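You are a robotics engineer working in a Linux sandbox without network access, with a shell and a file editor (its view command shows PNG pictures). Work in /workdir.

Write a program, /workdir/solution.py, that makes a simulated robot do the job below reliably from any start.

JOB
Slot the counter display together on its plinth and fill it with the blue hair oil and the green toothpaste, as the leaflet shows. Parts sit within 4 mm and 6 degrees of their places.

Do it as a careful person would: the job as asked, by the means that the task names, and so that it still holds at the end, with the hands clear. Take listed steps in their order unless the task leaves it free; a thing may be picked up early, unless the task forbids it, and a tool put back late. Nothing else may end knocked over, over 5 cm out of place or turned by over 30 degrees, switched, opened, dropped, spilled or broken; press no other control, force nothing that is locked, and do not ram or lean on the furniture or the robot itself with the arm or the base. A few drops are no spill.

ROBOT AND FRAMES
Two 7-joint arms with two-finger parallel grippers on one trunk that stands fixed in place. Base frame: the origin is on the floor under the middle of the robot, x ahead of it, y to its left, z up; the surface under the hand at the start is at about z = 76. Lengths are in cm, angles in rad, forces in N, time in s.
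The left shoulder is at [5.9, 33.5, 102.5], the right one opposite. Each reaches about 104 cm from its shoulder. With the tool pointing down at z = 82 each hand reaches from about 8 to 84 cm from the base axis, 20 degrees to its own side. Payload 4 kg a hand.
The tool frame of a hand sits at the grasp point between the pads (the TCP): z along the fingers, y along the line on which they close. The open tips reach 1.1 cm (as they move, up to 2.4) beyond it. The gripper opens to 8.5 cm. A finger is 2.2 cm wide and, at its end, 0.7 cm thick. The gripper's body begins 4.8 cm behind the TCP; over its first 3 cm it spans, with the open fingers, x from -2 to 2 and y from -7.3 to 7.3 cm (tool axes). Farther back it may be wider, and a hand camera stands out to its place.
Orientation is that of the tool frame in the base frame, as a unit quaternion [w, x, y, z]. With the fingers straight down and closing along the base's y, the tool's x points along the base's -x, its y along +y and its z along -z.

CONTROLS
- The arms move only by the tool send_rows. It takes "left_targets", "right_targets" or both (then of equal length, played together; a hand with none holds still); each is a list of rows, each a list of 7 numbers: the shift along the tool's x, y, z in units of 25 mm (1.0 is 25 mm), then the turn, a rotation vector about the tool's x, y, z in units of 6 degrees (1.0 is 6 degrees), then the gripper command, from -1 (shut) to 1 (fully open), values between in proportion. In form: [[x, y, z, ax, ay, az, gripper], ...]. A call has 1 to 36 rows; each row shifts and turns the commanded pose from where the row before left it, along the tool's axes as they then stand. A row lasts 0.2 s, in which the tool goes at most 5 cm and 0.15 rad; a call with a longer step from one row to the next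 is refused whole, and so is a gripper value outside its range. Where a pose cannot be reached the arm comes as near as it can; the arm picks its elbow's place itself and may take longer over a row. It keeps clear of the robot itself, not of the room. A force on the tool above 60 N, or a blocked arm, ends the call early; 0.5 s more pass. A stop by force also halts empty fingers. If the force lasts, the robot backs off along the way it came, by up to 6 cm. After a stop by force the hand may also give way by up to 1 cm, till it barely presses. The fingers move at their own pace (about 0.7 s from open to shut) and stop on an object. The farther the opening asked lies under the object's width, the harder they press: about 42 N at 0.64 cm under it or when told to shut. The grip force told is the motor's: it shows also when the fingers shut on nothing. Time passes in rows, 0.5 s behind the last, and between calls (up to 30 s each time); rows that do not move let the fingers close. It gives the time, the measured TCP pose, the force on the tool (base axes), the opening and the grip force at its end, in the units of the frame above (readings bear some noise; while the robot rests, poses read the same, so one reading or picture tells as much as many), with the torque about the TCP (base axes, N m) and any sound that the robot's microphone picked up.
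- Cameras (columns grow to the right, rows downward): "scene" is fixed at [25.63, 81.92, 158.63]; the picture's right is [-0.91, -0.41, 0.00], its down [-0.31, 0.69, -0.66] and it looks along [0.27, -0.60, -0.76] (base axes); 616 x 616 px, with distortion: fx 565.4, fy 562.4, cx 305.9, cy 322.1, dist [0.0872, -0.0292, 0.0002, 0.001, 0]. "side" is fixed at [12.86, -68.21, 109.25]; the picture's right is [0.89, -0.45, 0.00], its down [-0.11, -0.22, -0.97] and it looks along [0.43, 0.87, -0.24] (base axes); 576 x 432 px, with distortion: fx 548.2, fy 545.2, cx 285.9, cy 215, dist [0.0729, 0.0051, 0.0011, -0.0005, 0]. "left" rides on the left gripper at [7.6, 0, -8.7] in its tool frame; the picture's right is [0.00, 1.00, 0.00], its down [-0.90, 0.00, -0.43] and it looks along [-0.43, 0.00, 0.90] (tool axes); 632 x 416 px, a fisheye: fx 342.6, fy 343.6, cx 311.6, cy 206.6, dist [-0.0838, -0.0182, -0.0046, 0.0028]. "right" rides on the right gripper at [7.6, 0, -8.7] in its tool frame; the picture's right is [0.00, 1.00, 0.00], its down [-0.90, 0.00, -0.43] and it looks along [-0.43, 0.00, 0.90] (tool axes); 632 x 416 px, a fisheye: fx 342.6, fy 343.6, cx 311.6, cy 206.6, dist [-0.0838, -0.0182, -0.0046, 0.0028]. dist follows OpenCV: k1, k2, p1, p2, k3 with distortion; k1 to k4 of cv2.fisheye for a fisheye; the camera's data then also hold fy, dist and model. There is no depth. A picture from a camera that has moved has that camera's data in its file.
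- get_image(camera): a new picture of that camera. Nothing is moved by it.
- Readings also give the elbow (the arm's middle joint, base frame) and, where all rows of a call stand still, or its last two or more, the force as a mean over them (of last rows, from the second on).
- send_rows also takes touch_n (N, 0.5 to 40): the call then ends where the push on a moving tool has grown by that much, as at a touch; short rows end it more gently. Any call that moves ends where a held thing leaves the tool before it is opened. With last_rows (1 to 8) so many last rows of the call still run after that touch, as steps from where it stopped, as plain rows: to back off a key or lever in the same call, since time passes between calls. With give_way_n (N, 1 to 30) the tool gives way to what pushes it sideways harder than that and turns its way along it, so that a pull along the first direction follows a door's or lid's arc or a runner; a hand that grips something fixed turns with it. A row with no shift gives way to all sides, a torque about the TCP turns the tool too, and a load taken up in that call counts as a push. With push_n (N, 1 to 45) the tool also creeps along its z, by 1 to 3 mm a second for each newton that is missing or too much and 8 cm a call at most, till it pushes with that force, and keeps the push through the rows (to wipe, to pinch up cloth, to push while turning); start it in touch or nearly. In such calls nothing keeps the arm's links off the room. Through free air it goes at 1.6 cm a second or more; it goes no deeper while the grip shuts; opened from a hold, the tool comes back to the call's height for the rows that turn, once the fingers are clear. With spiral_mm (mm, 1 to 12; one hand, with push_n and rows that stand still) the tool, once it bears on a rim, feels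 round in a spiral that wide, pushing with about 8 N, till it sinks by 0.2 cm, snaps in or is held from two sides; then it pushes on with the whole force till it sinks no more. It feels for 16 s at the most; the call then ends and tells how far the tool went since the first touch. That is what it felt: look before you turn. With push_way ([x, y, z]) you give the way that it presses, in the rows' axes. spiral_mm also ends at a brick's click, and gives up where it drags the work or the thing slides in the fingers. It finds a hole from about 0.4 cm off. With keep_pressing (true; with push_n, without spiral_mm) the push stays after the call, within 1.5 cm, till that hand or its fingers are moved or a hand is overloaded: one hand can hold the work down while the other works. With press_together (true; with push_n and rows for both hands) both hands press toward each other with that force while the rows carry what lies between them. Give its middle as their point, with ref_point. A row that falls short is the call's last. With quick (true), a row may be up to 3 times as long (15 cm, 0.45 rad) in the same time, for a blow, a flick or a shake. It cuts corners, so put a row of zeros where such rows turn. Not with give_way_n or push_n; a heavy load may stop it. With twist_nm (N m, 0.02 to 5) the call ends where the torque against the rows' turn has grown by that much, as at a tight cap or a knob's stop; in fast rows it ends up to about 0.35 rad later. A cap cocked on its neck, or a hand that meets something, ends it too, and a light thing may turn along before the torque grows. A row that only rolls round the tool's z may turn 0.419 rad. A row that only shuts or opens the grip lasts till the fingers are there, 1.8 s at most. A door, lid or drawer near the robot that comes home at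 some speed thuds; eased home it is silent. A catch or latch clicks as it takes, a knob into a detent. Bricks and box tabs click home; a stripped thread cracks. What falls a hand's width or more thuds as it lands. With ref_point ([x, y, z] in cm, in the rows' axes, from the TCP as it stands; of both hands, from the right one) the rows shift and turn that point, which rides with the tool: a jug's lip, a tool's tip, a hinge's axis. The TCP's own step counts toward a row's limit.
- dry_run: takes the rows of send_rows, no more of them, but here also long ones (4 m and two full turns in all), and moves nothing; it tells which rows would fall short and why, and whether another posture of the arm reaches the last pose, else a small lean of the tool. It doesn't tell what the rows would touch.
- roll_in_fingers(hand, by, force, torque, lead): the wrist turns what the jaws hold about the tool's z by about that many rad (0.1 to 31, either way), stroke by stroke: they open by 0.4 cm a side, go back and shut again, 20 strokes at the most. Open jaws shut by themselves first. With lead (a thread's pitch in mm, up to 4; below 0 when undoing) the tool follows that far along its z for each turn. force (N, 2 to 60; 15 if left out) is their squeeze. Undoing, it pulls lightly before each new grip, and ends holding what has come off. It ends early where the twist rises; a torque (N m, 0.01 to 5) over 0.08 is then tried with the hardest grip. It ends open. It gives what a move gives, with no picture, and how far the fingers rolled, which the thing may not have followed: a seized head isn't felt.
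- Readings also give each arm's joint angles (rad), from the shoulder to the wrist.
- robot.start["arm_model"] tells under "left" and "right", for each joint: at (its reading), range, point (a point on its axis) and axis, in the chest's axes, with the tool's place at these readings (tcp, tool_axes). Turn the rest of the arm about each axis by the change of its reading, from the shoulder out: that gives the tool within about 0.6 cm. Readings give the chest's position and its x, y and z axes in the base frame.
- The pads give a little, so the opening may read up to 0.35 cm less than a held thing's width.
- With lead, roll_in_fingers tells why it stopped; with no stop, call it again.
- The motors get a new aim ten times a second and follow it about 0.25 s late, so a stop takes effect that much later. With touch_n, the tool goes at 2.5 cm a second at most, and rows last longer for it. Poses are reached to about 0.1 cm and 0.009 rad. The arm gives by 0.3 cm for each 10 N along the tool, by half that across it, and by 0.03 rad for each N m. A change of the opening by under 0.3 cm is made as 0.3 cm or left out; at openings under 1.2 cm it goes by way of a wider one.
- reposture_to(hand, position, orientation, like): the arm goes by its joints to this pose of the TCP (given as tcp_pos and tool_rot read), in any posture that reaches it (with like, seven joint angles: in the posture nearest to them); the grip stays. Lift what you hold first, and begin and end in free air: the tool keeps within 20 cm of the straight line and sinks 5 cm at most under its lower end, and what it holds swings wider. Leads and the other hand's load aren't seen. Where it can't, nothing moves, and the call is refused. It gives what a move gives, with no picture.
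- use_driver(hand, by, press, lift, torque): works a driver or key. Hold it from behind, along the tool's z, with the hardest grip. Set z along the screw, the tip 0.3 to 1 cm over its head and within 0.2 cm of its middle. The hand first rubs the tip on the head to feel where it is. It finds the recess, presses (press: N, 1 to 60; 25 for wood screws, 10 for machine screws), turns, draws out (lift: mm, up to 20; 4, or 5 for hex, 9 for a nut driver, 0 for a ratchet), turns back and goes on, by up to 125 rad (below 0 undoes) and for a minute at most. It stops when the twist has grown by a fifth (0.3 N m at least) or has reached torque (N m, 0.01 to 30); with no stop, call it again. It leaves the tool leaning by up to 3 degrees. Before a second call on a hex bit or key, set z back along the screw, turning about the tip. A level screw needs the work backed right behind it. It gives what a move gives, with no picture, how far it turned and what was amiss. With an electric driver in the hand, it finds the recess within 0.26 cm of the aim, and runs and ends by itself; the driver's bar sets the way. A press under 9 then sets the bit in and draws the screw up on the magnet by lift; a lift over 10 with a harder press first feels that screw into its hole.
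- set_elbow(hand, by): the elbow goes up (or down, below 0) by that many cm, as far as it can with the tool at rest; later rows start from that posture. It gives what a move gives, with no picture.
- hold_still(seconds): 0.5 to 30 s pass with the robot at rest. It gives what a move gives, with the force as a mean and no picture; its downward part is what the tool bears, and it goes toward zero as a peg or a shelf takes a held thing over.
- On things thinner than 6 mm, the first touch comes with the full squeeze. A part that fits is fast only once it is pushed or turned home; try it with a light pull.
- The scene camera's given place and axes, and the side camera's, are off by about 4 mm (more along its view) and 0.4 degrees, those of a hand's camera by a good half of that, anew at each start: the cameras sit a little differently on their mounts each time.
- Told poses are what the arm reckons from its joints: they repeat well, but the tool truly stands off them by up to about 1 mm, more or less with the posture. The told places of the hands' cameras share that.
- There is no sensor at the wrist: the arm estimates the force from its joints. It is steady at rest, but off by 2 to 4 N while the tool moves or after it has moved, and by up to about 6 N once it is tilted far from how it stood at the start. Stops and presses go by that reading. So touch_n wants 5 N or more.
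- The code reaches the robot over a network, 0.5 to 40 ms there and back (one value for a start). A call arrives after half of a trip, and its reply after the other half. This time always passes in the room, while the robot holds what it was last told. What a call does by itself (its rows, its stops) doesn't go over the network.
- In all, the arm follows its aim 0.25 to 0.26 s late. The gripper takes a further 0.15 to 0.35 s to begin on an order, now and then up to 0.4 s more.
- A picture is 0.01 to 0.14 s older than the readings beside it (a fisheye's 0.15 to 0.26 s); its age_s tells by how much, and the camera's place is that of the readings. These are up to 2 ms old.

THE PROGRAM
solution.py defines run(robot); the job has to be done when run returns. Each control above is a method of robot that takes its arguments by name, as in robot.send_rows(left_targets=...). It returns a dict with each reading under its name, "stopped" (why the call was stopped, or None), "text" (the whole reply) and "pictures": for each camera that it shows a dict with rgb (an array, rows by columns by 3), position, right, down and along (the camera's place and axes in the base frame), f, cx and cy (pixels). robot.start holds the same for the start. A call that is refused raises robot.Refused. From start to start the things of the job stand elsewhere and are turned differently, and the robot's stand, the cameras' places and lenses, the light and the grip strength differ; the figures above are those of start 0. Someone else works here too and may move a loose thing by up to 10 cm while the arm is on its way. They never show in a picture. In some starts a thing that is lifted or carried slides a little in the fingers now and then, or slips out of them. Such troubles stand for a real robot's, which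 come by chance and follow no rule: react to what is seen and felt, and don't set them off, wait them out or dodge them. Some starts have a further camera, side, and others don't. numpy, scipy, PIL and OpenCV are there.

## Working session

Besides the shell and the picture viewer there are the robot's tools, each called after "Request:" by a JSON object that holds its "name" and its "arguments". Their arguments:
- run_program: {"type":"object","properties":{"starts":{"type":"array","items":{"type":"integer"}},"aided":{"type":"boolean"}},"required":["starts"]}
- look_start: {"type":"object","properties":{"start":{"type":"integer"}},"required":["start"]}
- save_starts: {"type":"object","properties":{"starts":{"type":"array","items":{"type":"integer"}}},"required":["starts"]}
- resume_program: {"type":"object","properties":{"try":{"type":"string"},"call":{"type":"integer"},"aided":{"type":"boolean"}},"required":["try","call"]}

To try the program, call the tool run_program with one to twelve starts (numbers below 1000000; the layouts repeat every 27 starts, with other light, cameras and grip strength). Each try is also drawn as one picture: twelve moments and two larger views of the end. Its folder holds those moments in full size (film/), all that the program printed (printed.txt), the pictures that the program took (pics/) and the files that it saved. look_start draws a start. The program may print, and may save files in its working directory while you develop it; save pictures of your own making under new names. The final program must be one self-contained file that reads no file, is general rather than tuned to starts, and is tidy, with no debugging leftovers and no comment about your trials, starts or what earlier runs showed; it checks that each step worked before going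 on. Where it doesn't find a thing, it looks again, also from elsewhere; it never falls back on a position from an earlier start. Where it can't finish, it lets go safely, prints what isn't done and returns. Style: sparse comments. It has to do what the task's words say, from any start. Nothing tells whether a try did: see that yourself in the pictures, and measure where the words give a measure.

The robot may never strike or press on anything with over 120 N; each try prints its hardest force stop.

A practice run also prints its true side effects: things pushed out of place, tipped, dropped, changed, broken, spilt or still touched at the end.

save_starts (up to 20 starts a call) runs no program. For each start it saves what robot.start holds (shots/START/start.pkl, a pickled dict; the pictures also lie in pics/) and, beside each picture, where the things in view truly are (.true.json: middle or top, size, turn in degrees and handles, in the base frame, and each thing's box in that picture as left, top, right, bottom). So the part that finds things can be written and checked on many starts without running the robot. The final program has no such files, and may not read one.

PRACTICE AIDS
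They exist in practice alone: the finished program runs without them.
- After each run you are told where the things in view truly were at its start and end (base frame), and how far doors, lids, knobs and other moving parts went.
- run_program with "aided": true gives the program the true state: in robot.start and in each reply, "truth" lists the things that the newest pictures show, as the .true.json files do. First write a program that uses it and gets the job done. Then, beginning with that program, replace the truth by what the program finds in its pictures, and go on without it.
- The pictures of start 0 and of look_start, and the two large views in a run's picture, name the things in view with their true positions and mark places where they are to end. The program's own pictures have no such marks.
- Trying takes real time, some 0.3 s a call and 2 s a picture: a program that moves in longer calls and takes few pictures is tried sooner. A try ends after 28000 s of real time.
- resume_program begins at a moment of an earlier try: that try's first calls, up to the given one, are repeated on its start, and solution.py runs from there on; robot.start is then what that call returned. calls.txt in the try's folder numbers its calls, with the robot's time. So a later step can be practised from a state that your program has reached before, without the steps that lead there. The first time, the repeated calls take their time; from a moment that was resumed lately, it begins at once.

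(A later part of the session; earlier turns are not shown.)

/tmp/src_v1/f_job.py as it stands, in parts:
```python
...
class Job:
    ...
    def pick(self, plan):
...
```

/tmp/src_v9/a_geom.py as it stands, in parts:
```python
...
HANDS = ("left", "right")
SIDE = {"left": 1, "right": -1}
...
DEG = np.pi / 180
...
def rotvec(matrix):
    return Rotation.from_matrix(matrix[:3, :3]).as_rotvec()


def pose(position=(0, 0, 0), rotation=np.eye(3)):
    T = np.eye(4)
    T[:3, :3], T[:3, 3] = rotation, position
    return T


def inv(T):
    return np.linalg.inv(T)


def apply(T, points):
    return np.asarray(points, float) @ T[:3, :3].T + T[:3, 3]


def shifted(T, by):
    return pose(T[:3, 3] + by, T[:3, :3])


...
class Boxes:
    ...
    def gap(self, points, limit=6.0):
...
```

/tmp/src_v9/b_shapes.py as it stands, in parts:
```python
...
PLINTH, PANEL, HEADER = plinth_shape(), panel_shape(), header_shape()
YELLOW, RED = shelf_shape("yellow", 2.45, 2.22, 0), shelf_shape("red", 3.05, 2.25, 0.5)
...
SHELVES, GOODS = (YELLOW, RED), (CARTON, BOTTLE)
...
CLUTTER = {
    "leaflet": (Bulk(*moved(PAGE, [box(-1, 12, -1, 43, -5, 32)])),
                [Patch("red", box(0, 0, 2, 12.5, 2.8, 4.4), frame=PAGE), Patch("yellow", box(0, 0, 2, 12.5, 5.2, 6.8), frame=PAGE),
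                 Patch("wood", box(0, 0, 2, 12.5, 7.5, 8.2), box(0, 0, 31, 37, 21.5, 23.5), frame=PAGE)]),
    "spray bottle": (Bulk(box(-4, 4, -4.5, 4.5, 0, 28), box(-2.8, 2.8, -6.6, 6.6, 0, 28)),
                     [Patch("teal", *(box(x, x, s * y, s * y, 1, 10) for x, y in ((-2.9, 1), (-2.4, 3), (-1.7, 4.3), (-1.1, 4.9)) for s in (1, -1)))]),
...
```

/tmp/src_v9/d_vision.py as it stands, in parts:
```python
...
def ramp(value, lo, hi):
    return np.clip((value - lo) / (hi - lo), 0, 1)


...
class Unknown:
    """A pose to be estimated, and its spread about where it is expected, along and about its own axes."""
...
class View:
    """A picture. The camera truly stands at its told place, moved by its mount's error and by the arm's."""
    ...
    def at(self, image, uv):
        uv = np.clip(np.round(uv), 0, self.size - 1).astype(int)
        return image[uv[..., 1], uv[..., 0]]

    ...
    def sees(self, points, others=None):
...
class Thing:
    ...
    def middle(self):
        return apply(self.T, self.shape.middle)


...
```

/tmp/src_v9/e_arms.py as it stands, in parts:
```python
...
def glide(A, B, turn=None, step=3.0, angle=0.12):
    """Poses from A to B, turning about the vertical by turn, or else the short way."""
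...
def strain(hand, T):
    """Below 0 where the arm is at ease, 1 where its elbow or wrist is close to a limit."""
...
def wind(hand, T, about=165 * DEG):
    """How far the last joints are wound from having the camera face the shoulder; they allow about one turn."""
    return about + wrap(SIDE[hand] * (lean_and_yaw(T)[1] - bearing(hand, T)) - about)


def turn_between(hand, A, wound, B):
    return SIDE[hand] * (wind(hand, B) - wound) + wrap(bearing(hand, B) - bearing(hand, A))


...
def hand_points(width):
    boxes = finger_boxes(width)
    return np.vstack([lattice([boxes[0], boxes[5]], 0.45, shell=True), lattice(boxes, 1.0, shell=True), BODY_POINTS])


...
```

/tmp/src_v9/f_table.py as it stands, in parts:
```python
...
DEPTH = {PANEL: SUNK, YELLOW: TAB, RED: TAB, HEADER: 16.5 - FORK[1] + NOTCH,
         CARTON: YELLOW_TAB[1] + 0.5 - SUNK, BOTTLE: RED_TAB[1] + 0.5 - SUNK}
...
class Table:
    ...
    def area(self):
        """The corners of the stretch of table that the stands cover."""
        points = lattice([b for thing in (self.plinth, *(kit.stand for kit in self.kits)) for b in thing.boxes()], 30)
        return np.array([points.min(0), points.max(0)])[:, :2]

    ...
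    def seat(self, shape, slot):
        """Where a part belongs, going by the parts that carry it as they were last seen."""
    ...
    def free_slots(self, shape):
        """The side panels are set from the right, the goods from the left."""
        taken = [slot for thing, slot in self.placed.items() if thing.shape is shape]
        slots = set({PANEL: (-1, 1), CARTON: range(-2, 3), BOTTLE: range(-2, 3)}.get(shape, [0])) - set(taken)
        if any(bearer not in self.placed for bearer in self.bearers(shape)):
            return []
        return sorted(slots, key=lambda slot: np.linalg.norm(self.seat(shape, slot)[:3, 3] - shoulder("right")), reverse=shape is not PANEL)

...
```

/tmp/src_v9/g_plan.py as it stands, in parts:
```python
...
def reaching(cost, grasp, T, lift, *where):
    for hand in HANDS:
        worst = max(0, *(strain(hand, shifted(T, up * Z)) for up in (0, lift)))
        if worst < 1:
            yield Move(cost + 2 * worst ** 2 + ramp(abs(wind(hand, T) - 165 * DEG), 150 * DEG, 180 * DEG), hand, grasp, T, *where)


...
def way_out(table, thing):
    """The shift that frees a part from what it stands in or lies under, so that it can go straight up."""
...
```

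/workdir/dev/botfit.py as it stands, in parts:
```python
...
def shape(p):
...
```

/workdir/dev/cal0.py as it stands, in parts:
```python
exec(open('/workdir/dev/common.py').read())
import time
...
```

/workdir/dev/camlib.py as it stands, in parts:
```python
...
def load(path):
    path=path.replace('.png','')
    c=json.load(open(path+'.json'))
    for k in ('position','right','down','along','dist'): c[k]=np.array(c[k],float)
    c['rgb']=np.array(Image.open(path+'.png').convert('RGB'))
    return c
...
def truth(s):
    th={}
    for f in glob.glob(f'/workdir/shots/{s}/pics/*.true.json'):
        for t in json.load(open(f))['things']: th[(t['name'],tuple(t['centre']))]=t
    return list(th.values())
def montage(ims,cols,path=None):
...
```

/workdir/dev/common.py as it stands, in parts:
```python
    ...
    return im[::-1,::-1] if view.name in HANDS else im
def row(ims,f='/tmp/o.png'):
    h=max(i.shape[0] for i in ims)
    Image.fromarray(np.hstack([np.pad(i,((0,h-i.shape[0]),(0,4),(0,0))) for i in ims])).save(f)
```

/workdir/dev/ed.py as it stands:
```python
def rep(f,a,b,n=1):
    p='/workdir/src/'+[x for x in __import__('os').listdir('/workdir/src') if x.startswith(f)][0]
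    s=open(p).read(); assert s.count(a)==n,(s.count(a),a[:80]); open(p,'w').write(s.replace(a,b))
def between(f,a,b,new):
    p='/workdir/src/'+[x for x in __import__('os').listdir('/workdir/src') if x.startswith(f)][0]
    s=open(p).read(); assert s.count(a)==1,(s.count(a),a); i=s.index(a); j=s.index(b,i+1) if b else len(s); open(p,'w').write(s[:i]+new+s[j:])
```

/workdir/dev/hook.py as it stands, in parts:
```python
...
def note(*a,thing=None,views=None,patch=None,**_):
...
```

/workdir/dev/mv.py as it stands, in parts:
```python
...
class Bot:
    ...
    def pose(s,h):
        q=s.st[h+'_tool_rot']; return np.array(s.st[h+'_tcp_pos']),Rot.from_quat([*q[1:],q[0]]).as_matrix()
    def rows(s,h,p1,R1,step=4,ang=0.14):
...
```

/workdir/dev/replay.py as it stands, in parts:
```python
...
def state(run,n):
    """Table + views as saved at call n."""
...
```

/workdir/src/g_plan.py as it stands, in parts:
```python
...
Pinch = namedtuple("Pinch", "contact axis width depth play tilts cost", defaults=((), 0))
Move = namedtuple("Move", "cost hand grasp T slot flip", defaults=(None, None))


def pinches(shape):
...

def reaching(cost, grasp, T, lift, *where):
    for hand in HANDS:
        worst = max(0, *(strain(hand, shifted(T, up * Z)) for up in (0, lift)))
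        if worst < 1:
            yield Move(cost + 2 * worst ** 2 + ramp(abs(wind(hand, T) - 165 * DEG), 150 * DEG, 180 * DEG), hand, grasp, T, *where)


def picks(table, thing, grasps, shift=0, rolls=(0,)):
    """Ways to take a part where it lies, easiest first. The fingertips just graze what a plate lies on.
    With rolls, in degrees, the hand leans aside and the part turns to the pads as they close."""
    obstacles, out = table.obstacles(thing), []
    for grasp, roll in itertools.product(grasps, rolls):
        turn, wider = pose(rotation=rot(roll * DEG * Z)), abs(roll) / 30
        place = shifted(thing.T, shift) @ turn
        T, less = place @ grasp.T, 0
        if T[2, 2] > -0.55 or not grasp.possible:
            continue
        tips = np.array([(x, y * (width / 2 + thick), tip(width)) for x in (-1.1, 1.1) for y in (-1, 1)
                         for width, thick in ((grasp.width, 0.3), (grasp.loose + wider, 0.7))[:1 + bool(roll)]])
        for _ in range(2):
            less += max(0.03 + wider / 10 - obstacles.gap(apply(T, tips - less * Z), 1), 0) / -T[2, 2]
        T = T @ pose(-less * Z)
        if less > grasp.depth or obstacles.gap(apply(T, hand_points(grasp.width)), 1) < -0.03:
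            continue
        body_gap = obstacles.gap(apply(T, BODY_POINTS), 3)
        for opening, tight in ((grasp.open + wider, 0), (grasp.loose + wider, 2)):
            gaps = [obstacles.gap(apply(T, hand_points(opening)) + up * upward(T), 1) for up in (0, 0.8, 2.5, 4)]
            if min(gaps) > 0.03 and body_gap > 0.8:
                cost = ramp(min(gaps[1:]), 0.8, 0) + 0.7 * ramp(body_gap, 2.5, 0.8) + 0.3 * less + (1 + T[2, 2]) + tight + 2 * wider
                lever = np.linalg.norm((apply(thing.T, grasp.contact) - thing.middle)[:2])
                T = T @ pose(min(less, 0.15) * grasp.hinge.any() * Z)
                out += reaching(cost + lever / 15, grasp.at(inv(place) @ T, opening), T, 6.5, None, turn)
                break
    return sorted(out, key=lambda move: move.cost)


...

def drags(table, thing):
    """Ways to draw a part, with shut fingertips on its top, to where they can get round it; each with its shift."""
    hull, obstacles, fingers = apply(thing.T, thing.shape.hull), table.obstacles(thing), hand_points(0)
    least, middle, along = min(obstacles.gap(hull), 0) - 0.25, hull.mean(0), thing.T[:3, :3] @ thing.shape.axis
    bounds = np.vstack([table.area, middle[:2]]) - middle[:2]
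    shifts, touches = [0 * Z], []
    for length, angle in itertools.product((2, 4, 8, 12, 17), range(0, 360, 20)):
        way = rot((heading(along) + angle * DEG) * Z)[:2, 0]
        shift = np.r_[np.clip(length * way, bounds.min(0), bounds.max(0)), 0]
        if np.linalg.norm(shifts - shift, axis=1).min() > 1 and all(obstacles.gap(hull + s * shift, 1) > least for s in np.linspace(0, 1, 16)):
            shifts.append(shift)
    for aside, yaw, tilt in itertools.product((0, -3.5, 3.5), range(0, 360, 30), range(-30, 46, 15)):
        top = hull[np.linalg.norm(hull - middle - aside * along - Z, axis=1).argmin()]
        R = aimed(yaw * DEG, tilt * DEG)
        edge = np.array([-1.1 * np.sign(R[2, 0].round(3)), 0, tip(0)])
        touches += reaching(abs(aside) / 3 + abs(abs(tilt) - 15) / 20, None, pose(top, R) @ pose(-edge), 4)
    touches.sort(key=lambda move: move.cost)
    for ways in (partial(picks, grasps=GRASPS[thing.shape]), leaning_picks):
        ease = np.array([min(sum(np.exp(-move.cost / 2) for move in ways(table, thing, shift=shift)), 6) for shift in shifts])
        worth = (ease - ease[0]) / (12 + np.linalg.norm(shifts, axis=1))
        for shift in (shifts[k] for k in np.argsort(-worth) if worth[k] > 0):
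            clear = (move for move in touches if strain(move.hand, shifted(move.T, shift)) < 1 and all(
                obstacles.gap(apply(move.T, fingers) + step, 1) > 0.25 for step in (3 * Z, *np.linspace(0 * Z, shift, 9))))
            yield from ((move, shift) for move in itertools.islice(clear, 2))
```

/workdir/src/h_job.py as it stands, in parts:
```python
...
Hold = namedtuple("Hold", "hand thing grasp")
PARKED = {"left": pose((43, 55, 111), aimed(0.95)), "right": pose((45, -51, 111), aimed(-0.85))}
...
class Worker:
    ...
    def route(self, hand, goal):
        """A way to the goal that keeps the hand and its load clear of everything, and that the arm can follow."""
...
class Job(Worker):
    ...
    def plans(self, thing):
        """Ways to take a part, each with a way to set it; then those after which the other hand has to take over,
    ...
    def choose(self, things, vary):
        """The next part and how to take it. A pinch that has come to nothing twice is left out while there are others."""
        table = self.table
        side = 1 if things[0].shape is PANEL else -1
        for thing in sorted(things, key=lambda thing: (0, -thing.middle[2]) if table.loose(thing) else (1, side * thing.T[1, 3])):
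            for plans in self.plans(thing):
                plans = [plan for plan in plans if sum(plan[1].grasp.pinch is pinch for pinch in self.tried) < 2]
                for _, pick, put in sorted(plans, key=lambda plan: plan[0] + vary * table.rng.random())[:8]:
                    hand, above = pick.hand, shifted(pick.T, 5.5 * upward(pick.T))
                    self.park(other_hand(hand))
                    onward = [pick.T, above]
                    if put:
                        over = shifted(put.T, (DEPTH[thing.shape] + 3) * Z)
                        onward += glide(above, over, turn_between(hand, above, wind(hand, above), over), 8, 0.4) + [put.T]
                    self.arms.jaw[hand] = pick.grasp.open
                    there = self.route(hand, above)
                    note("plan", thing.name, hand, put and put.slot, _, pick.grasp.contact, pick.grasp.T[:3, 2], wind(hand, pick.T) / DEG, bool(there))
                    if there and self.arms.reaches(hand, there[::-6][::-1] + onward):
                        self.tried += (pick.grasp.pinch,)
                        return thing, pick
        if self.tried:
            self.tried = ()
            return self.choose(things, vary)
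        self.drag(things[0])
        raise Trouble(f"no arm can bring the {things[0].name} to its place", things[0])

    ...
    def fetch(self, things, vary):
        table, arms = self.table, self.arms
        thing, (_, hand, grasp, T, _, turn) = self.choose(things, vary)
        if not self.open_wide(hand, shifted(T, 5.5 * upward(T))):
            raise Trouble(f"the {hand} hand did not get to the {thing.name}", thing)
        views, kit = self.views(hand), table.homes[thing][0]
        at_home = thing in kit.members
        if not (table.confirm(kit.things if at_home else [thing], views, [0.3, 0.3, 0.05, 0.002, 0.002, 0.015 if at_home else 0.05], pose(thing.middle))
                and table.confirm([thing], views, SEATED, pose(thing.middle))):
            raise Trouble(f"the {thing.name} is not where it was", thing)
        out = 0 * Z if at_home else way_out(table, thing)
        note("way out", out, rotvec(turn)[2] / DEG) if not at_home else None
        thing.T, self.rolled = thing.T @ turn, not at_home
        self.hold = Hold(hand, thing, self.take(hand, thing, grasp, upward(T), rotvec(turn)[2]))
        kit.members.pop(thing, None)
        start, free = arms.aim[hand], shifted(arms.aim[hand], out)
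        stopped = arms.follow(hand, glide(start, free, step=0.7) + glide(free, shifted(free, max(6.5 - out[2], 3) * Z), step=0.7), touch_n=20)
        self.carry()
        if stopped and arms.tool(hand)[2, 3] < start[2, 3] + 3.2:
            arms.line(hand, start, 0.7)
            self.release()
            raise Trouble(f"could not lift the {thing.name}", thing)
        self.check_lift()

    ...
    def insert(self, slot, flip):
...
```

```bash
cd /workdir; cat dev/mc.py | head -60; cat dev/ed.py; head -20 dev/common.py
```

```text
"""mc SHAPES N: share of random drop places with a plan"""
import sys,time,collections; sys.path.insert(0,'/workdir/dev')
from replay import *
class J(Job):
    def __init__(s,tb): s.table=tb
res=collections.defaultdict(collections.Counter); L=pickle.load(open('/tmp/leaf.pkl','rb')); want=sys.argv[1].split(','); N=int(sys.argv[2]); bad=[]
SN={PANEL:'panel',YELLOW:'yellow',RED:'red',CARTON:'carton',BOTTLE:'bottle',HEADER:'header'}
for i,(run,(n,cl)) in enumerate(L.items()):
    tb=state(run,n)['tb']; job=J(tb); tb.placed={}; tb.clutter=[Thing(k,CLUTTER[k][0],T) for k,T in cl]
    for k in tb.kits[1:]: k.put(k.stand.T)
    for step in tb.steps: step.sort(key=lambda t:-t.T[1,3])
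    for step in tb.steps:
      for j,th in enumerate(step):
        sh=th.shape; slot=tb.free_slots(sh)[0]; seat=tb.seat(sh,slot); home=th.middle; ob=tb.obstacles(th); done=0; rng=np.random.default_rng([i,tb.parts.index(th)])
        rest=[(t,t.T) for t in step[j+1:]] if sh is not PANEL else []
        for (t,_),sl in zip(rest,tb.free_slots(sh)): t.T=tb.seat(sh,sl); tb.placed[t]=sl
        for _ in range(3000*(SN[sh] in want)):
            if done>=N: break
            R=rot(rng.uniform(0,7)*Z)@{PANEL:rot(rng.choice([-1,1])*np.pi/2*Y),YELLOW:np.eye(3),RED:np.eye(3)}.get(sh,rot(np.pi/2*X))
            s=rng.random(); p=s*home+(1-s)*apply(seat,sh.middle)+rng.normal(0,6,3)
            T=pose(p,R)@pose(-sh.middle); T=shifted(T,(TABLE-apply(T,sh.points)[:,2].min())*Z)
            if ob.gap(apply(T,sh.hull))<-.01 or p[0]<tb.area[0,0]: continue
            th.T=T; done+=1; t=time.time()
            r='plan' if any(job.plans(th)) else 'notaker' if picks(tb,th,GRASPS[sh]) else 'drag' if any(True for _ in drags(tb,th)) else 'none'
            res[SN[sh]][r]+=1
            if r!='plan': bad.append((run,r,tb.scene.index(th),[t.T for t in tb.scene],{tb.scene.index(t):s for t,s in tb.placed.items()},cl))
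        for t,T in rest: t.T=T; del tb.placed[t]
        th.T=seat; tb.placed[th]=slot
for k,v in res.items(): print(k,dict(v))
pickle.dump(bad,open(f'/tmp/bad_{want[0]}.pkl','wb'))
def rep(f,a,b,n=1):
    p='/workdir/src/'+[x for x in __import__('os').listdir('/workdir/src') if x.startswith(f)][0]
    s=open(p).read(); assert s.count(a)==n,(s.count(a),a[:80]); open(p,'w').write(s.replace(a,b))
def between(f,a,b,new):
    p='/workdir/src/'+[x for x in __import__('os').listdir('/workdir/src') if x.startswith(f)][0]
    s=open(p).read(); assert s.count(a)==1,(s.count(a),a); i=s.index(a); j=s.index(b,i+1) if b else len(s); open(p,'w').write(s[:i]+new+s[j:])
import sys,glob,json,pickle
sys.path.insert(0,'/workdir/dev')
import camlib
from camlib import load,montage,truth
from PIL import Image
for _f in sorted(glob.glob(__import__('os').environ.get('SRC','/workdir/src')+'/*.py')): exec(compile(open(_f).read(),_f,'exec'))
def note(*a,**k): pass
NAMES={'display plinth':PLINTH,'blue side panel':PANEL,'red shelf':RED,'yellow shelf':YELLOW,'header card':HEADER,'blue hair oil bottle':BOTTLE,'green toothpaste carton':CARTON}
SN={PLINTH:'plinth',PANEL:'panel',RED:'red',YELLOW:'yellow',HEADER:'header',BOTTLE:'bottle',CARTON:'carton'}
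def tpose(t): return pose([*t['centre'][:2],t['foot_top_z'][0]],rot(Z*t['yaw']*DEG))
np.set_printoptions(precision=3,suppress=True,linewidth=170)
def overlay(view,things,scene=None,k=2,crop=True):
    im=cv2.resize(np.asarray(view.data['rgb']),None,fx=k,fy=k,interpolation=cv2.INTER_CUBIC); allp=[]
    for t in things:
        if t.T is None or t.shape.colour is None: continue
        l=Outline(view,t.shape,t.T,Boxes(b for o in (scene or things) if o is not t for b in o.boxes()),4)
        if l.count<8: continue
        l.match(1.0); allp.append(l.uv)
        for p,m,tr in zip(l.uv,l.miss,l.trust):
            cv2.circle(im,tuple(np.round(((p+.5)*k-.5)*16).astype(int)),12,(0,255,0) if abs(m)<1 and tr>.3 else (255,0,255),-1,cv2.LINE_AA,4)
```

```bash
cd /workdir && python3 - <<'E'
import sys; sys.path.insert(0,'dev')
from ed import *
rep('g_','''def drags(table, thing):''','''def way_inward(table, thing, hand, grasp):
    """The shift that raises a shelf slantwise, away from the table's front edge, as far as there is room."""
    T, obstacles, shift = thing.T @ grasp.T, table.obstacles(thing), 0 * Z
    points = np.vstack([apply(thing.T, thing.shape.hull), apply(T, hand_points(grasp.width))])
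    for length in np.arange(1, min(table.area[0, 0] + 13 - thing.middle[0], 8)):
        step = length * (X + Z / 2)
        if obstacles.gap(points + step, 3) < 0.25 * length or strain(hand, shifted(T, step + 3 * Z)) > 0.9:
            break
        shift = step
    return shift


def drags(table, thing):''')
rep('h_','''        out = 0 * Z if at_home else way_out(table, thing)
''','''        out = 0 * Z if at_home else way_out(table, thing)
        if thing.shape in SHELVES and not out.any():
            out = way_inward(table, thing, hand, grasp)
''')
rep('h_','''note("way out", out, rotvec(turn)[2] / DEG) if not at_home else None''','''note("way out", out, rotvec(turn)[2] / DEG) if not at_home or out.any() else None''')
E
ls shots | head -40 | tr '\n' ' '; ls shots/0 shots/0/pics; grep -n "def truth" -A8 dev/camlib.py; ls /tmp/leaf.pkl; grep -n "def state" -A22 dev/replay.py
```

```text
0 1 10 11 12 13 14 15 16 17 18 19 2 20 21 22 23 24 25 26 3 4 5 6 7 8 9 shots/0:
pics
start.pkl

shots/0/pics:
000_left.json
000_left.png
000_left.true.json
000_right.json
000_right.png
000_right.true.json
000_scene.json
000_scene.png
000_scene.true.json
000_side.json
000_side.png
000_side.true.json
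51:def truth(s):
52-    th={}
53-    for f in glob.glob(f'/workdir/shots/{s}/pics/*.true.json'):
54-        for t in json.load(open(f))['things']: th[(t['name'],tuple(t['centre']))]=t
55-    return list(th.values())
56-def montage(ims,cols,path=None):
57-    h=max(i.shape[0] for i in ims);w=max(i.shape[1] for i in ims)
58-    W=np.zeros((h*((len(ims)+cols-1)//cols),w*cols,3),np.uint8)
59-    for k,i in enumerate(ims):
/tmp/leaf.pkl
49:def state(run,n):
50-    """Table + views as saved at call n."""
51-    r,_,st=str(run).partition('_'); d=glob.glob(f'/workdir/runs/{int(r):03d}_start'+(st or '*'))[0]
52-    s=pickle.load(open(f'{d}/state_{n}.pkl','rb')); calls=loadcalls(run); tb=Table()
53-    for t,T in zip(tb.scene,s['T']): t.T=T
54-    tb.clutter=[Thing('c',Bulk(*b),T) for b,T in s['clutter']]; tb.placed={tb.scene[i]:v for i,v in s['placed'].items()}
55-    mounts={n:Unknown(T,np.repeat([.25,.005],3)) for n,T in s['mounts'].items()}
56-    nows=[];num=[];k=0
57-    for name,_,c in calls:
58-        if c and 'left_tcp_pos' in c: now=c
59-        k+=name!='start' and c is not None
60-        nows.append(now); num.append(k)
61-    def view(i,cam=None):
62-        if cam is None: i=num.index(i); cam,=calls[i][2]['pictures']
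63-        v=View(cam,calls[i][2]['pictures'][cam],mounts[cam],nows[i]); v.n=num[i]; v.now=nows[i]; v.truth=calls[i][2].get('truth'); return v
64-    s.update(tb=tb,view=view,calls=calls,views=[view(*v) for v in s['views']],thing=None if s['thing'] is None else tb.scene[s['thing']],
65-        pics=[(num[i],*c[2]['pictures']) for i,c in enumerate(calls) if c[0]=='get_image'])
66-    return s
67-def things_of(v): return [t for t in (v.truth['things'] if isinstance(v.truth,dict) else v.truth) or [] if t['name'] in NAMES]
```

```bash
cd /workdir && cat > dev/inward.py <<'E'
import sys; sys.path.insert(0,'/workdir/dev')
from replay import *
L=pickle.load(open('/tmp/leaf.pkl','rb'))
class A(Arms):
    def __init__(s,now): s.now=dict(now); s.aim={h:PARKED[h] for h in HANDS}; s.jaw={h:8.5 for h in HANDS}
    def put(s,h,T,w):
        s.aim[h]=T; s.jaw[h]=w; s.now[h+'_width']=w; s.now[h+'_tcp_pos']=T[:3,3]; s.now[h+'_tool_rot']=np.roll(Rotation.from_matrix(T[:3,:3]).as_quat(),1); s.now[h+'_elbow']=[15,42*SIDE[h],142]
    def wound(s,h): return wind(h,s.aim[h])
    def reaches(s,h,p): return all(strain(h,T)<1.15 for T in p)
class J(Job):
    def __init__(s,tb,now): s.table=tb; s.arms=A(now); s.hold=None
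for run,(n,cl) in L.items():
    st=state(run,n); tb=st['tb']; job=J(tb,st['calls'][0][2]); tb.placed={}; tb.clutter=[Thing(k,CLUTTER[k][0],T) for k,T in cl]
    for k in tb.kits[1:]: k.put(k.stand.T)
    for th in tb.panels: slot=tb.free_slots(PANEL)[0]; th.T=tb.seat(PANEL,slot); tb.placed[th]=slot
    line=f'{run:8} edge {tb.area[0,0]:.0f}'
    for th in (tb.yellow,tb.red):
        home=th.T; plans=next(p for p in job.plans(th) if p); _,pick,put=min(plans,key=lambda p:p[0]); h,g=pick.hand,pick.grasp; sh=th.shape
        line+=f' || {th.name[:3]} {h[0]} {(th.middle[0]-pick.T[0,3]):+.1f}'
        for out in (0*Z,way_inward(tb,th,h,g)):
            if put is None: line+=f' | {out[0]:.0f} handover'; continue
            for x in HANDS: job.arms.put(x,PARKED[x],8.5)
            job.arms.put(h,shifted(pick.T,out+max(6.5-out[2],3)*Z),g.width); job.hold=Hold(h,th,g)
            fw=-{YELLOW:1.8,RED:1.0}[sh]; ob=tb.obstacles(th); hull=apply(tb.seat(sh,0),sh.hull+fw*Y)
            for ht in sorted(DEPTH[sh]+np.array([3,4.5,6.5,8.5]),key=lambda q:-ob.gap(hull+q*Z,1.95)):
                r=job.route(h,tb.seat(sh,0)@pose((0,fw,ht))@put.flip@g.T)
                if r: break
            if not r: line+=' | NO ROUTE'; continue
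            m=np.array([apply(T@inv(g.T),sh.middle) for T in r])
            line+=f' | in{out[0]:.0f} z{m[:,2].max()-76:.0f} x{m[0,0]-tb.area[0,0]:.0f}..{m[-1,0]-tb.area[0,0]:.0f}'
        th.T=tb.seat(sh,0); tb.placed[th]=0
    print(line)
E
python3 dev/inward.py
```

```text
17_20    edge 38 || yel r -0.0 | in0 z25 x16..9 | in0 z25 x16..9 || red l +1.7 | in0 z13 x9..5 | in4 z23 x13..5
17_17    edge 36 || yel l +0.0 | in0 z25 x12..8 | in0 z25 x12..8 || red r +1.6 | in0 z13 x5..4 | in7 z19 x12..4
16_22    edge 35 || yel l -0.0 | in0 z12 x12..15 | in0 z12 x12..15 || red l +1.6 | in0 z10 x5..15 | in7 z10 x12..15
16_21    edge 32 || yel l -0.0 | in0 z15 x16..14 | in0 z15 x16..14 || red l +1.6 | in0 z10 x9..14 | in4 z16 x13..14
14_53    edge 42 || yel l +0.0 | in0 z15 x17..14 | in0 z15 x17..14 || red l +1.7 | in0 z16 x9..13 | in3 z16 x12..13
13_39    edge 34 || yel l -0.0 | in0 z18 x15..21 | in0 z18 x15..21 || red l +1.7 | in0 z10 x7..17 | in6 z10 x13..17
13_37    edge 43 || yel l +0.0 | in0 z15 x15..16 | in0 z15 x15..16 || red r +1.7 | in0 z10 x8..12 | in5 z10 x13..12
13_31    edge 34 || yel l -0.0 | in0 z15 x14..14 | in0 z15 x14..14 || red l +1.7 | in0 z16 x6..15 | in6 z16 x12..15
12_8     edge 45 || yel l -0.0 | in0 z21 x14..16 | in0 z21 x14..16 || red l +1.7 | in0 z13 x7..12 | in6 z13 x13..12
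12_24    edge 44 || yel l -0.0 | in0 z21 x13..17 | in0 z21 x13..17 || red l +1.7 | in0 z10 x6..13 | in7 z13 x13..13
12_19    edge 42 || yel l +0.0 | in0 z18 x12..18 | in1 z18 x13..18 || red l +1.7 | in0 z10 x4..13 | in7 z10 x11..13
12_11    edge 44 || yel r -0.0 | in0 z25 x14..16 | in0 z25 x14..16 || red r +1.6 | in0 z13 x7..11 | in6 z23 x13..11
11_7     edge 34 || yel l +0.0 | in0 z21 x15..15 | in0 z21 x15..15 || red l +1.7 | in0 z23 x8..13 | in5 z23 x13..13
11_6     edge 27 || yel l -0.0 | in0 z15 x19..14 | in0 z15 x19..14 || red r +1.7 | in0 z10 x11..13 | in2 z10 x13..13
11_5     edge 40 || yel l -0.0 | in0 z25 x18..18 | in0 z25 x18..18 || red l +1.7 | in0 z13 x10..13 | in2 z13 x12..13
11_16    edge 31 || yel l +0.0 | in0 z12 x17..15 | in0 z12 x17..15 || red l +1.7 | in0 z10 x10..13 | in3 z10 x13..13
10_3     edge 28 || yel l -0.0 | in0 z21 x19..20 | in0 z21 x19..20 || red r +1.7 | in0 z10 x11..15 | in1 z10 x12..15
10_0     edge 33 || yel l -0.0 | in0 z12 x16..15 | in0 z12 x16..15 || red l +1.6 | in0 z10 x9..14 | in4 z10 x13..14
```

```bash
cd /workdir && python3 - <<'E'
import sys; sys.path.insert(0,'dev')
from ed import *
between('g_','def way_inward(','def drags(','''def way_inward(table, thing, pick, put):
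    """The shift that raises a shelf slantwise, away from the table's front edge, as far as that leaves it room to swing round."""
    hand, shift = pick.hand, 0 * Z
    points = np.vstack([apply(inv(pick.grasp.T), thing.shape.hull), hand_points(pick.grasp.width)])
    obstacles, bystanders = table.obstacles(thing), table.obstacles(thing, *table.display)
    for length in np.arange(1, min(table.area[0, 0] + 13 - thing.middle[0], 8)):
        step, top = length * (X + Z / 2), shifted(pick.T, length * X + LIFT * Z)
        onward = glide(top, shifted(put.T, LIFT * Z), turn_between(hand, top, wind(hand, top), put.T))
        if (strain(hand, top) > 0.9 or obstacles.gap(apply(pick.T, points) + step, 3) < length / 4
                or any(bystanders.gap(apply(T, points), 3) < 2.5 for T in onward)):
            break
        shift = step
    return shift


''')
rep('g_','''Move = namedtuple("Move", "cost hand grasp T slot flip", defaults=(None, None))
''','''Move = namedtuple("Move", "cost hand grasp T slot flip", defaults=(None, None))
LIFT = 6.5
''')
rep('g_','T, 6.5, None, turn)','T, LIFT, None, turn)')
rep('h_','max(6.5 - out[2], 3)','max(LIFT - out[2], 3)')
rep('h_','''        if thing.shape in SHELVES and not out.any():
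            out = way_inward(table, thing, hand, grasp)
''','''        if thing.shape in SHELVES and put and not out.any():
            out = way_inward(table, thing, pick, put)
''')
rep('h_','                        return thing, pick\n','                        return thing, pick, put\n')
rep('h_','''        thing, (_, hand, grasp, T, _, turn) = self.choose(things, vary)
''','''        thing, pick, put = self.choose(things, vary)
        _, hand, grasp, T, _, turn = pick
''')
rep('h_','"""The next part and how to take it. A','"""The next part, how to take it and how to set it. A')
E
sed -i 's/way_inward(tb,th,h,g)/way_inward(tb,th,pick,put)/' dev/inward.py; python3 dev/inward.py | sed 's/|| yel.*|| red/red/'; grep -n "choose(" src/*.py dev/hook.py
```

```text
17_20    edge 38 red l +1.7 | in0 z13 x9..5 | in4 z23 x13..5
17_17    edge 36 red r +1.6 | in0 z13 x5..4 | in7 z19 x12..4
16_22    edge 35 red l +1.6 | in0 z10 x5..15 | in7 z10 x12..15
16_21    edge 32 red l +1.6 | in0 z10 x9..14 | in1 z10 x10..14
14_53    edge 42 red l +1.7 | in0 z16 x9..13 | in0 z16 x9..13
13_39    edge 34 red l +1.7 | in0 z10 x7..17 | in6 z10 x13..17
13_37    edge 43 red r +1.7 | in0 z10 x8..12 | in5 z10 x13..12
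13_31    edge 34 red l +1.7 | in0 z16 x6..15 | in0 z16 x6..15
12_8     edge 45 red l +1.7 | in0 z13 x7..12 | in6 z13 x13..12
12_24    edge 44 red l +1.7 | in0 z10 x6..13 | in7 z13 x13..13
12_19    edge 42 red l +1.7 | in0 z10 x4..13 | in7 z10 x11..13
12_11    edge 44 red r +1.6 | in0 z13 x7..11 | in6 z23 x13..11
11_7     edge 34 red l +1.7 | in0 z23 x8..13 | in5 z23 x13..13
11_6     edge 27 red r +1.7 | in0 z10 x11..13 | in2 z10 x13..13
11_5     edge 40 red l +1.7 | in0 z13 x10..13 | in2 z13 x12..13
11_16    edge 31 red l +1.7 | in0 z10 x10..13 | in3 z10 x13..13
10_3     edge 28 red r +1.7 | in0 z10 x11..15 | in1 z10 x12..15
10_0     edge 33 red l +1.6 | in0 z10 x9..14 | in4 z10 x13..14
src/h_job.py:268:    def choose(self, things, vary):
src/h_job.py:290:            return self.choose(things, vary)
src/h_job.py:327:        thing, pick, put = self.choose(things, vary)
```

```bash
cd /workdir && python3 - <<'E'
import sys; sys.path.insert(0,'dev')
from ed import *
between('g_','def way_inward(','def drags(','''def way_inward(table, thing, pick, put):
    """The shift that raises a shelf slantwise, away from the table's front edge, as far as that leaves it room to swing round."""
    hand, obstacles, top, shift = pick.hand, table.obstacles(thing), shifted(pick.T, LIFT * Z), 0 * Z
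    points = np.vstack([apply(inv(pick.grasp.T), thing.shape.hull), hand_points(pick.grasp.width)])
    onward = [top] + glide(top, shifted(put.T, LIFT * Z), turn_between(hand, top, wind(hand, top), put.T))

    def room(length):
        return np.maximum([obstacles.gap(apply(T, points) + x * X, 2.8) for T, x in zip(onward, np.linspace(length, 0, len(onward)))], 0)

    for length in np.arange(1, min(table.area[0, 0] + 13 - thing.middle[0], 8)):
        step = length * (X + Z / 2)
        if (strain(hand, shifted(top, length * X)) > 0.9 or obstacles.gap(apply(pick.T, points) + step, 3) < length / 4
                or (room(length) < room(0) - 0.5).any()):
            break
        shift = step
    return shift


''')
E
python3 dev/inward.py | sed 's/|| yel.*|| red/red/'
```

```text
17_20    edge 38 red l +1.7 | in0 z13 x9..5 | in1 z13 x10..5
17_17    edge 36 red r +1.6 | in0 z13 x5..4 | in1 z13 x6..4
16_22    edge 35 red l +1.6 | in0 z10 x5..15 | in7 z10 x12..15
16_21    edge 32 red l +1.6 | in0 z10 x9..14 | in2 z13 x11..14
14_53    edge 42 red l +1.7 | in0 z16 x9..13 | in1 z16 x10..13
13_39    edge 34 red l +1.7 | in0 z10 x7..17 | in6 z10 x13..17
13_37    edge 43 red r +1.7 | in0 z10 x8..12 | in5 z10 x13..12
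13_31    edge 34 red l +1.7 | in0 z16 x6..15 | in1 z16 x7..15
12_8     edge 45 red l +1.7 | in0 z13 x7..12 | in2 z13 x9..12
12_24    edge 44 red l +1.7 | in0 z10 x6..13 | in6 z13 x12..13
12_19    edge 42 red l +1.7 | in0 z10 x4..13 | in7 z10 x11..13
12_11    edge 44 red r +1.6 | in0 z13 x7..11 | in0 z13 x7..11
11_7     edge 34 red l +1.7 | in0 z23 x8..13 | in2 z23 x10..13
11_6     edge 27 red r +1.7 | in0 z10 x11..13 | in2 z10 x13..13
11_5     edge 40 red l +1.7 | in0 z13 x10..13 | in1 z13 x11..13
11_16    edge 31 red l +1.7 | in0 z10 x10..13 | in3 z10 x13..13
10_3     edge 28 red r +1.7 | in0 z10 x11..15 | in1 z10 x12..15
10_0     edge 33 red l +1.6 | in0 z10 x9..14 | in4 z10 x13..14
```

```bash
cd /workdir && cat > dev/edge.py <<'E'
exec(open('/workdir/dev/common.py').read())
ims=[]
for s in range(27):
    st=pickle.load(open(f'/workdir/shots/{s}/start.pkl','rb')); th={t['name']:t for t in truth(s)}
    r,p=th['red shelf'],th['display plinth']; c=np.array(r['centre'])
    best=None
    for cam in ('scene','right','left'):
        v=View(cam,st['pictures'][cam],Unknown(np.eye(4),np.ones(6)),st)
        g=np.stack(np.meshgrid(c[0]+np.arange(-20,10,.2),c[1]-np.arange(-15,15,.2),[76.]),-1)[:,:,0]
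        uv,seen=v.sees(g.reshape(-1,3)); im=v.at(np.asarray(v.data['rgb']),uv)*seen[:,None]
        if best is None or seen.mean()>best[0]+.05: best=seen.mean(),im.reshape(150,150,3).astype(np.uint8)
    im=cv2.resize(best[1],(225,225)).copy()
    for d in (5,10,15): x=int((20-d)*7.5); cv2.line(im,(x,105),(x,120),(0,0,255),1)
    cv2.putText(im,f"{s} p{p['yaw']:.0f}",(2,14),0,.55,(255,0,255),2); ims.append(im)
montage(ims,7,'/tmp/o.png')
E
python3 dev/edge.py
```

```text
(no output)
```

View /tmp/o.png

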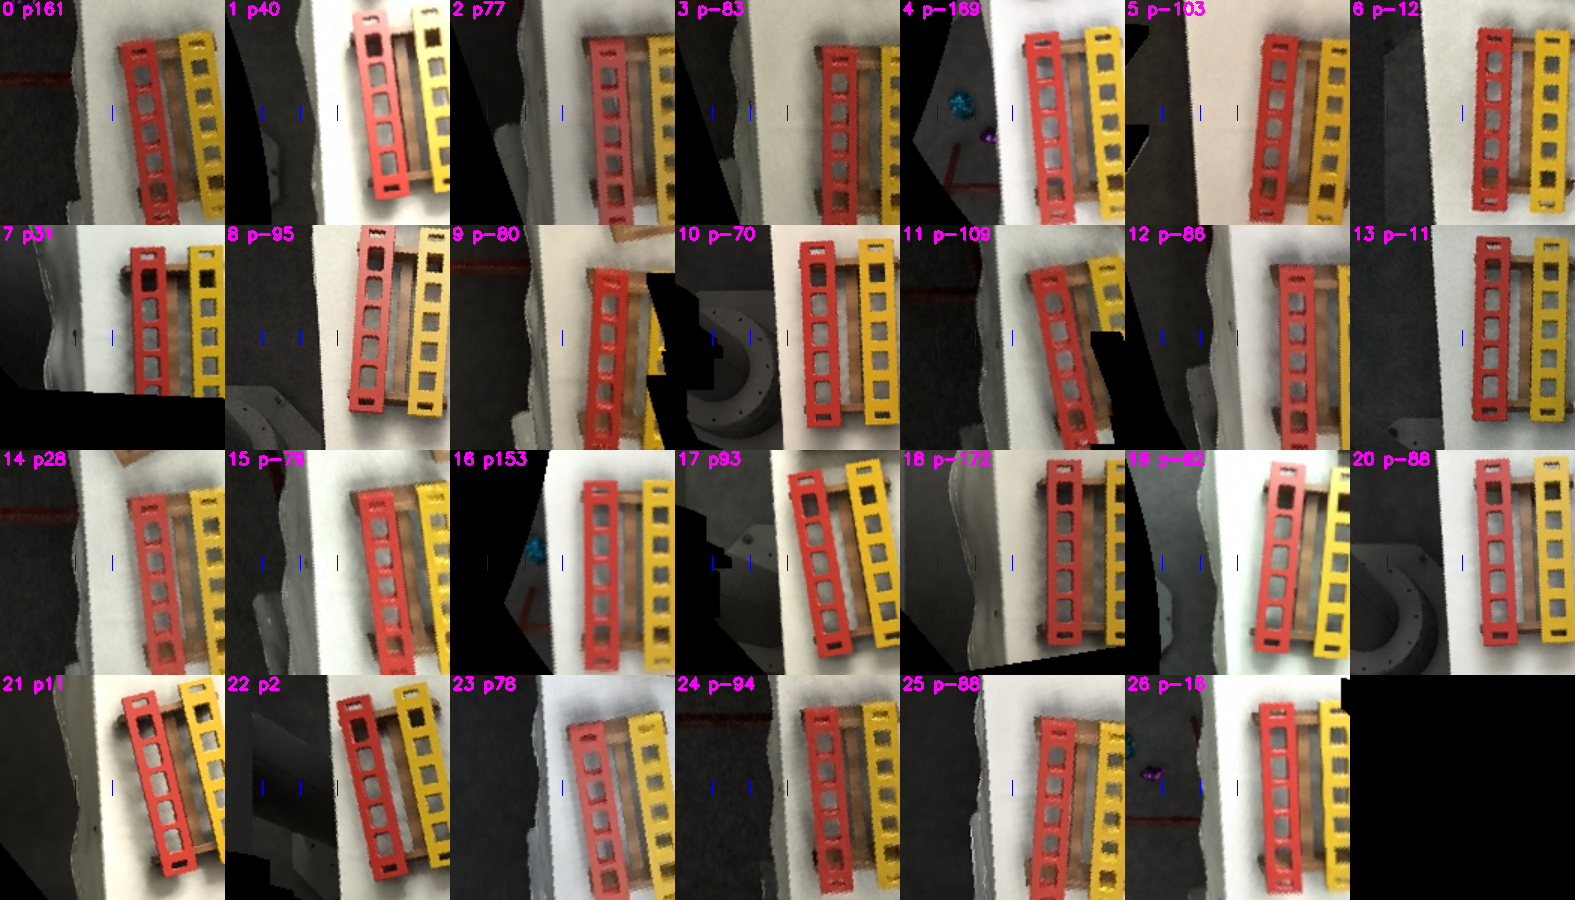

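```bash
cd /workdir && python3 - <<'E'
import sys; sys.path.insert(0,'dev')
from ed import *
rep('g_','min(table.area[0, 0] + 13 - thing.middle[0], 8)','min(table.homes[thing][0].stand.T[0, 3] + 4 - thing.middle[0], 8)')
rep('g_','''                lever = np.linalg.norm((apply(thing.T, grasp.contact) - thing.middle)[:2])
''','''                lever = (apply(thing.T, grasp.contact) - thing.middle)[:2]
                cost += np.linalg.norm(lever) / 15
                if thing.shape is RED:        # if it falls, it skids toward the rail that was held, and maybe off the table
                    cost += 0.35 * ramp(lever[0], 1.6, -1.6)
''')
rep('g_','reaching(cost + lever / 15,','reaching(cost,')
E
python3 dev/inward.py | sed 's/|| yel.*|| red/red/'
```

```text
17_20    edge 38 red l +1.7 | in0 z13 x9..5 | in1 z13 x10..5
17_17    edge 36 red r +1.6 | in0 z13 x5..4 | in1 z13 x6..4
16_22    edge 35 red l +1.6 | in0 z10 x5..15 | in7 z10 x12..15
16_21    edge 32 red l +1.6 | in0 z10 x9..14 | in2 z13 x11..14
14_53    edge 42 red l +1.7 | in0 z16 x9..13 | in1 z16 x10..13
13_39    edge 34 red l +1.7 | in0 z10 x7..17 | in7 z10 x14..17
13_37    edge 43 red r +1.7 | in0 z10 x8..12 | in7 z10 x15..12
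13_31    edge 34 red l +1.7 | in0 z16 x6..15 | in1 z16 x7..15
12_8     edge 45 red l +1.7 | in0 z13 x7..12 | in2 z13 x9..12
12_24    edge 44 red l +1.7 | in0 z10 x6..13 | in6 z13 x12..13
12_19    edge 42 red l +1.7 | in0 z10 x4..13 | in7 z10 x11..13
12_11    edge 44 red r +1.6 | in0 z13 x7..11 | in0 z13 x7..11
11_7     edge 34 red l +1.7 | in0 z23 x8..13 | in2 z23 x10..13
11_6     edge 27 red r +1.7 | in0 z10 x11..13 | in3 z10 x14..13
11_5     edge 40 red l +1.7 | in0 z13 x10..13 | in1 z13 x11..13
11_16    edge 31 red l +1.7 | in0 z10 x10..13 | in7 z10 x17..13
10_3     edge 28 red r +1.7 | in0 z10 x11..15 | in6 z13 x17..15
10_0     edge 33 red l +1.6 | in0 z10 x9..14 | in7 z10 x16..14
```

```bash
cd /workdir && sed -e "s/^        line+=f' || {th.name.*/&\n        if sh is RED: print(run,round(heading(tb.plinth.T[:3,1])\/DEG),[(k,[(round(c,2),p.hand[0],round(wind(p.hand,p.T)\/DEG),round(wind(p.hand,q.T)\/DEG)) for c,p,q in sorted(plans,key=lambda p:p[0]) if np.sign(th.middle[0]-apply(th.T,p.grasp.contact)[0])==k][:2]) for k in (1,-1)])/" -e 's/^    print(line)//' dev/inward.py > /tmp/in2.py; python3 /tmp/in2.py | sed 's/np.float64//g'
```

```text
17_20 2 [(1, [((0.62), 'l', 145, 119), ((0.64), 'r', 111, 142)]), (-1, [])]
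17_17 3 [(1, [((0.54), 'r', 123, 146), ((0.85), 'l', 147, 111)]), (-1, [])]
16_22 92 [(1, [((0.64), 'l', 158, 211), ((0.79), 'r', 108, 43)]), (-1, [])]
16_21 101 [(1, [((0.61), 'l', 154, 211), ((0.77), 'r', 114, 41)]), (-1, [])]
14_53 74 [(1, [((0.58), 'l', 140, 181), ((1.4), 'l', 142, 181)]), (-1, [])]
13_39 4 [(1, [((0.55), 'l', 141, 106), ((0.74), 'l', 321, 286)]), (-1, [])]
13_37 19 [(1, [((0.68), 'r', 107, 114), ((0.68), 'r', 287, 294)]), (-1, [])]
13_31 101 [(1, [((0.63), 'l', 140, 205), ((1.0), 'l', 143, 203)]), (-1, [])]
12_8 -5 [(1, [((0.56), 'l', 312, 283), ((0.56), 'l', 132, 103)]), (-1, [])]
12_24 -3 [(1, [((0.62), 'l', 141, 97), ((0.81), 'l', 321, 277)]), (-1, [])]
12_19 8 [(1, [((0.54), 'l', 126, 106), ((0.54), 'l', 306, 286)]), (-1, [])]
12_11 -18 [(1, [((0.83), 'r', 96, 151), ((1.36), 'r', 276, 331)]), (-1, [])]
11_7 -59 [(1, [((0.76), 'l', 148, 43), ((1.16), 'l', 150, 48)]), (-1, [])]
11_6 78 [(1, [((0.73), 'r', 139, 69), ((0.76), 'l', 136, 190)]), (-1, [])]
11_5 -13 [(1, [((0.58), 'l', 307, 263), ((0.58), 'l', 127, 83)]), (-1, [])]
11_16 63 [(1, [((0.55), 'l', 139, 172), ((0.62), 'r', 310, 262)]), (-1, [])]
10_3 7 [(1, [((0.56), 'r', 124, 138), ((0.56), 'l', 145, 118)]), (-1, [])]
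10_0 72 [(1, [((0.56), 'l', 152, 188), ((0.58), 'r', 113, 67)]), (-1, [])]
```

```bash
cd /workdir && cat dev/slides.py; python3 dev/slides.py 15 2>&1 | tail -60 | cut -c1-190
```

```text
exec(open('/workdir/dev/common.py').read())
for d in sorted(sum([glob.glob(f'/workdir/runs/{int(a):03d}_*') for a in sys.argv[1:]],[])):
    calls=pickle.load(open(d+'/calls.pkl','rb')); prev={}; n=0; out=[]
    for name,k,c in calls:
        n+=name!='start' and c is not None
        if not c or 'left_tcp_pos' not in c or not c.get('truth'): continue
        tr=c['truth']['things'] if isinstance(c['truth'],dict) else c['truth']
        for h in HANDS:
            if c[h+'_grasp_force']>1.5 and c[h+'_width']>.2:
                T=tool_pose(c,h); ts=[t for t in tr if t['name'] in NAMES and NAMES[t['name']] is not PLINTH]
                if h in prev:
                    nm,p,i0=prev[h]; t=min((t for t in ts if t['name']==nm),key=lambda t:np.linalg.norm(apply(inv(T),t['centre'])-p)); q=apply(inv(T),t['centre'])
                    if .3<np.linalg.norm(q-p)<5: out.append(f"{n}(+{n-i0}) {SN[NAMES[nm]]} {np.round(q-p,1)} F{c[h+'_grasp_force']:.0f}{' touch' if c['stopped'] else ''}")
                    prev[h]=nm,q,i0
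                else:
                    w=c[h+'_width']; sh=[CARTON] if 1.75<w<2.2 else [BOTTLE] if 1.3<w<1.75 else [PANEL,HEADER] if w<.8 else [YELLOW,RED]
                    t=min((t for t in ts if NAMES[t['name']] in sh),key=lambda t:np.linalg.norm((t['centre']-apply(T,Z))*[1,1,.2])); prev[h]=t['name'],apply(inv(T),t['centre']),n
            else: prev.pop(h,None)
    print(d[-11:],'; '.join(o for o in out if 'touch' not in o))
015_start31 231(+2) carton [0.3 0.  1.2] F7; 275(+2) carton [0.  0.  1.5] F7; 533(+5) bottle [-0.   0.   0.4] F16
015_start37 
015_start39 146(+5) yellow [ 0.  -0.   0.6] F26; 523(+12) bottle [0.1 0.  0.3] F26; 557(+5) bottle [0.  0.  0.4] F16
015_start41 218(+5) carton [-0.1  0.3  0.1] F6; 219(+6) carton [-0.  -0.3  0. ] F6; 259(+5) carton [-0.3  0.2  0. ] F6; 302(+5) carton [-0.3  0.1 -0. ] F6
```

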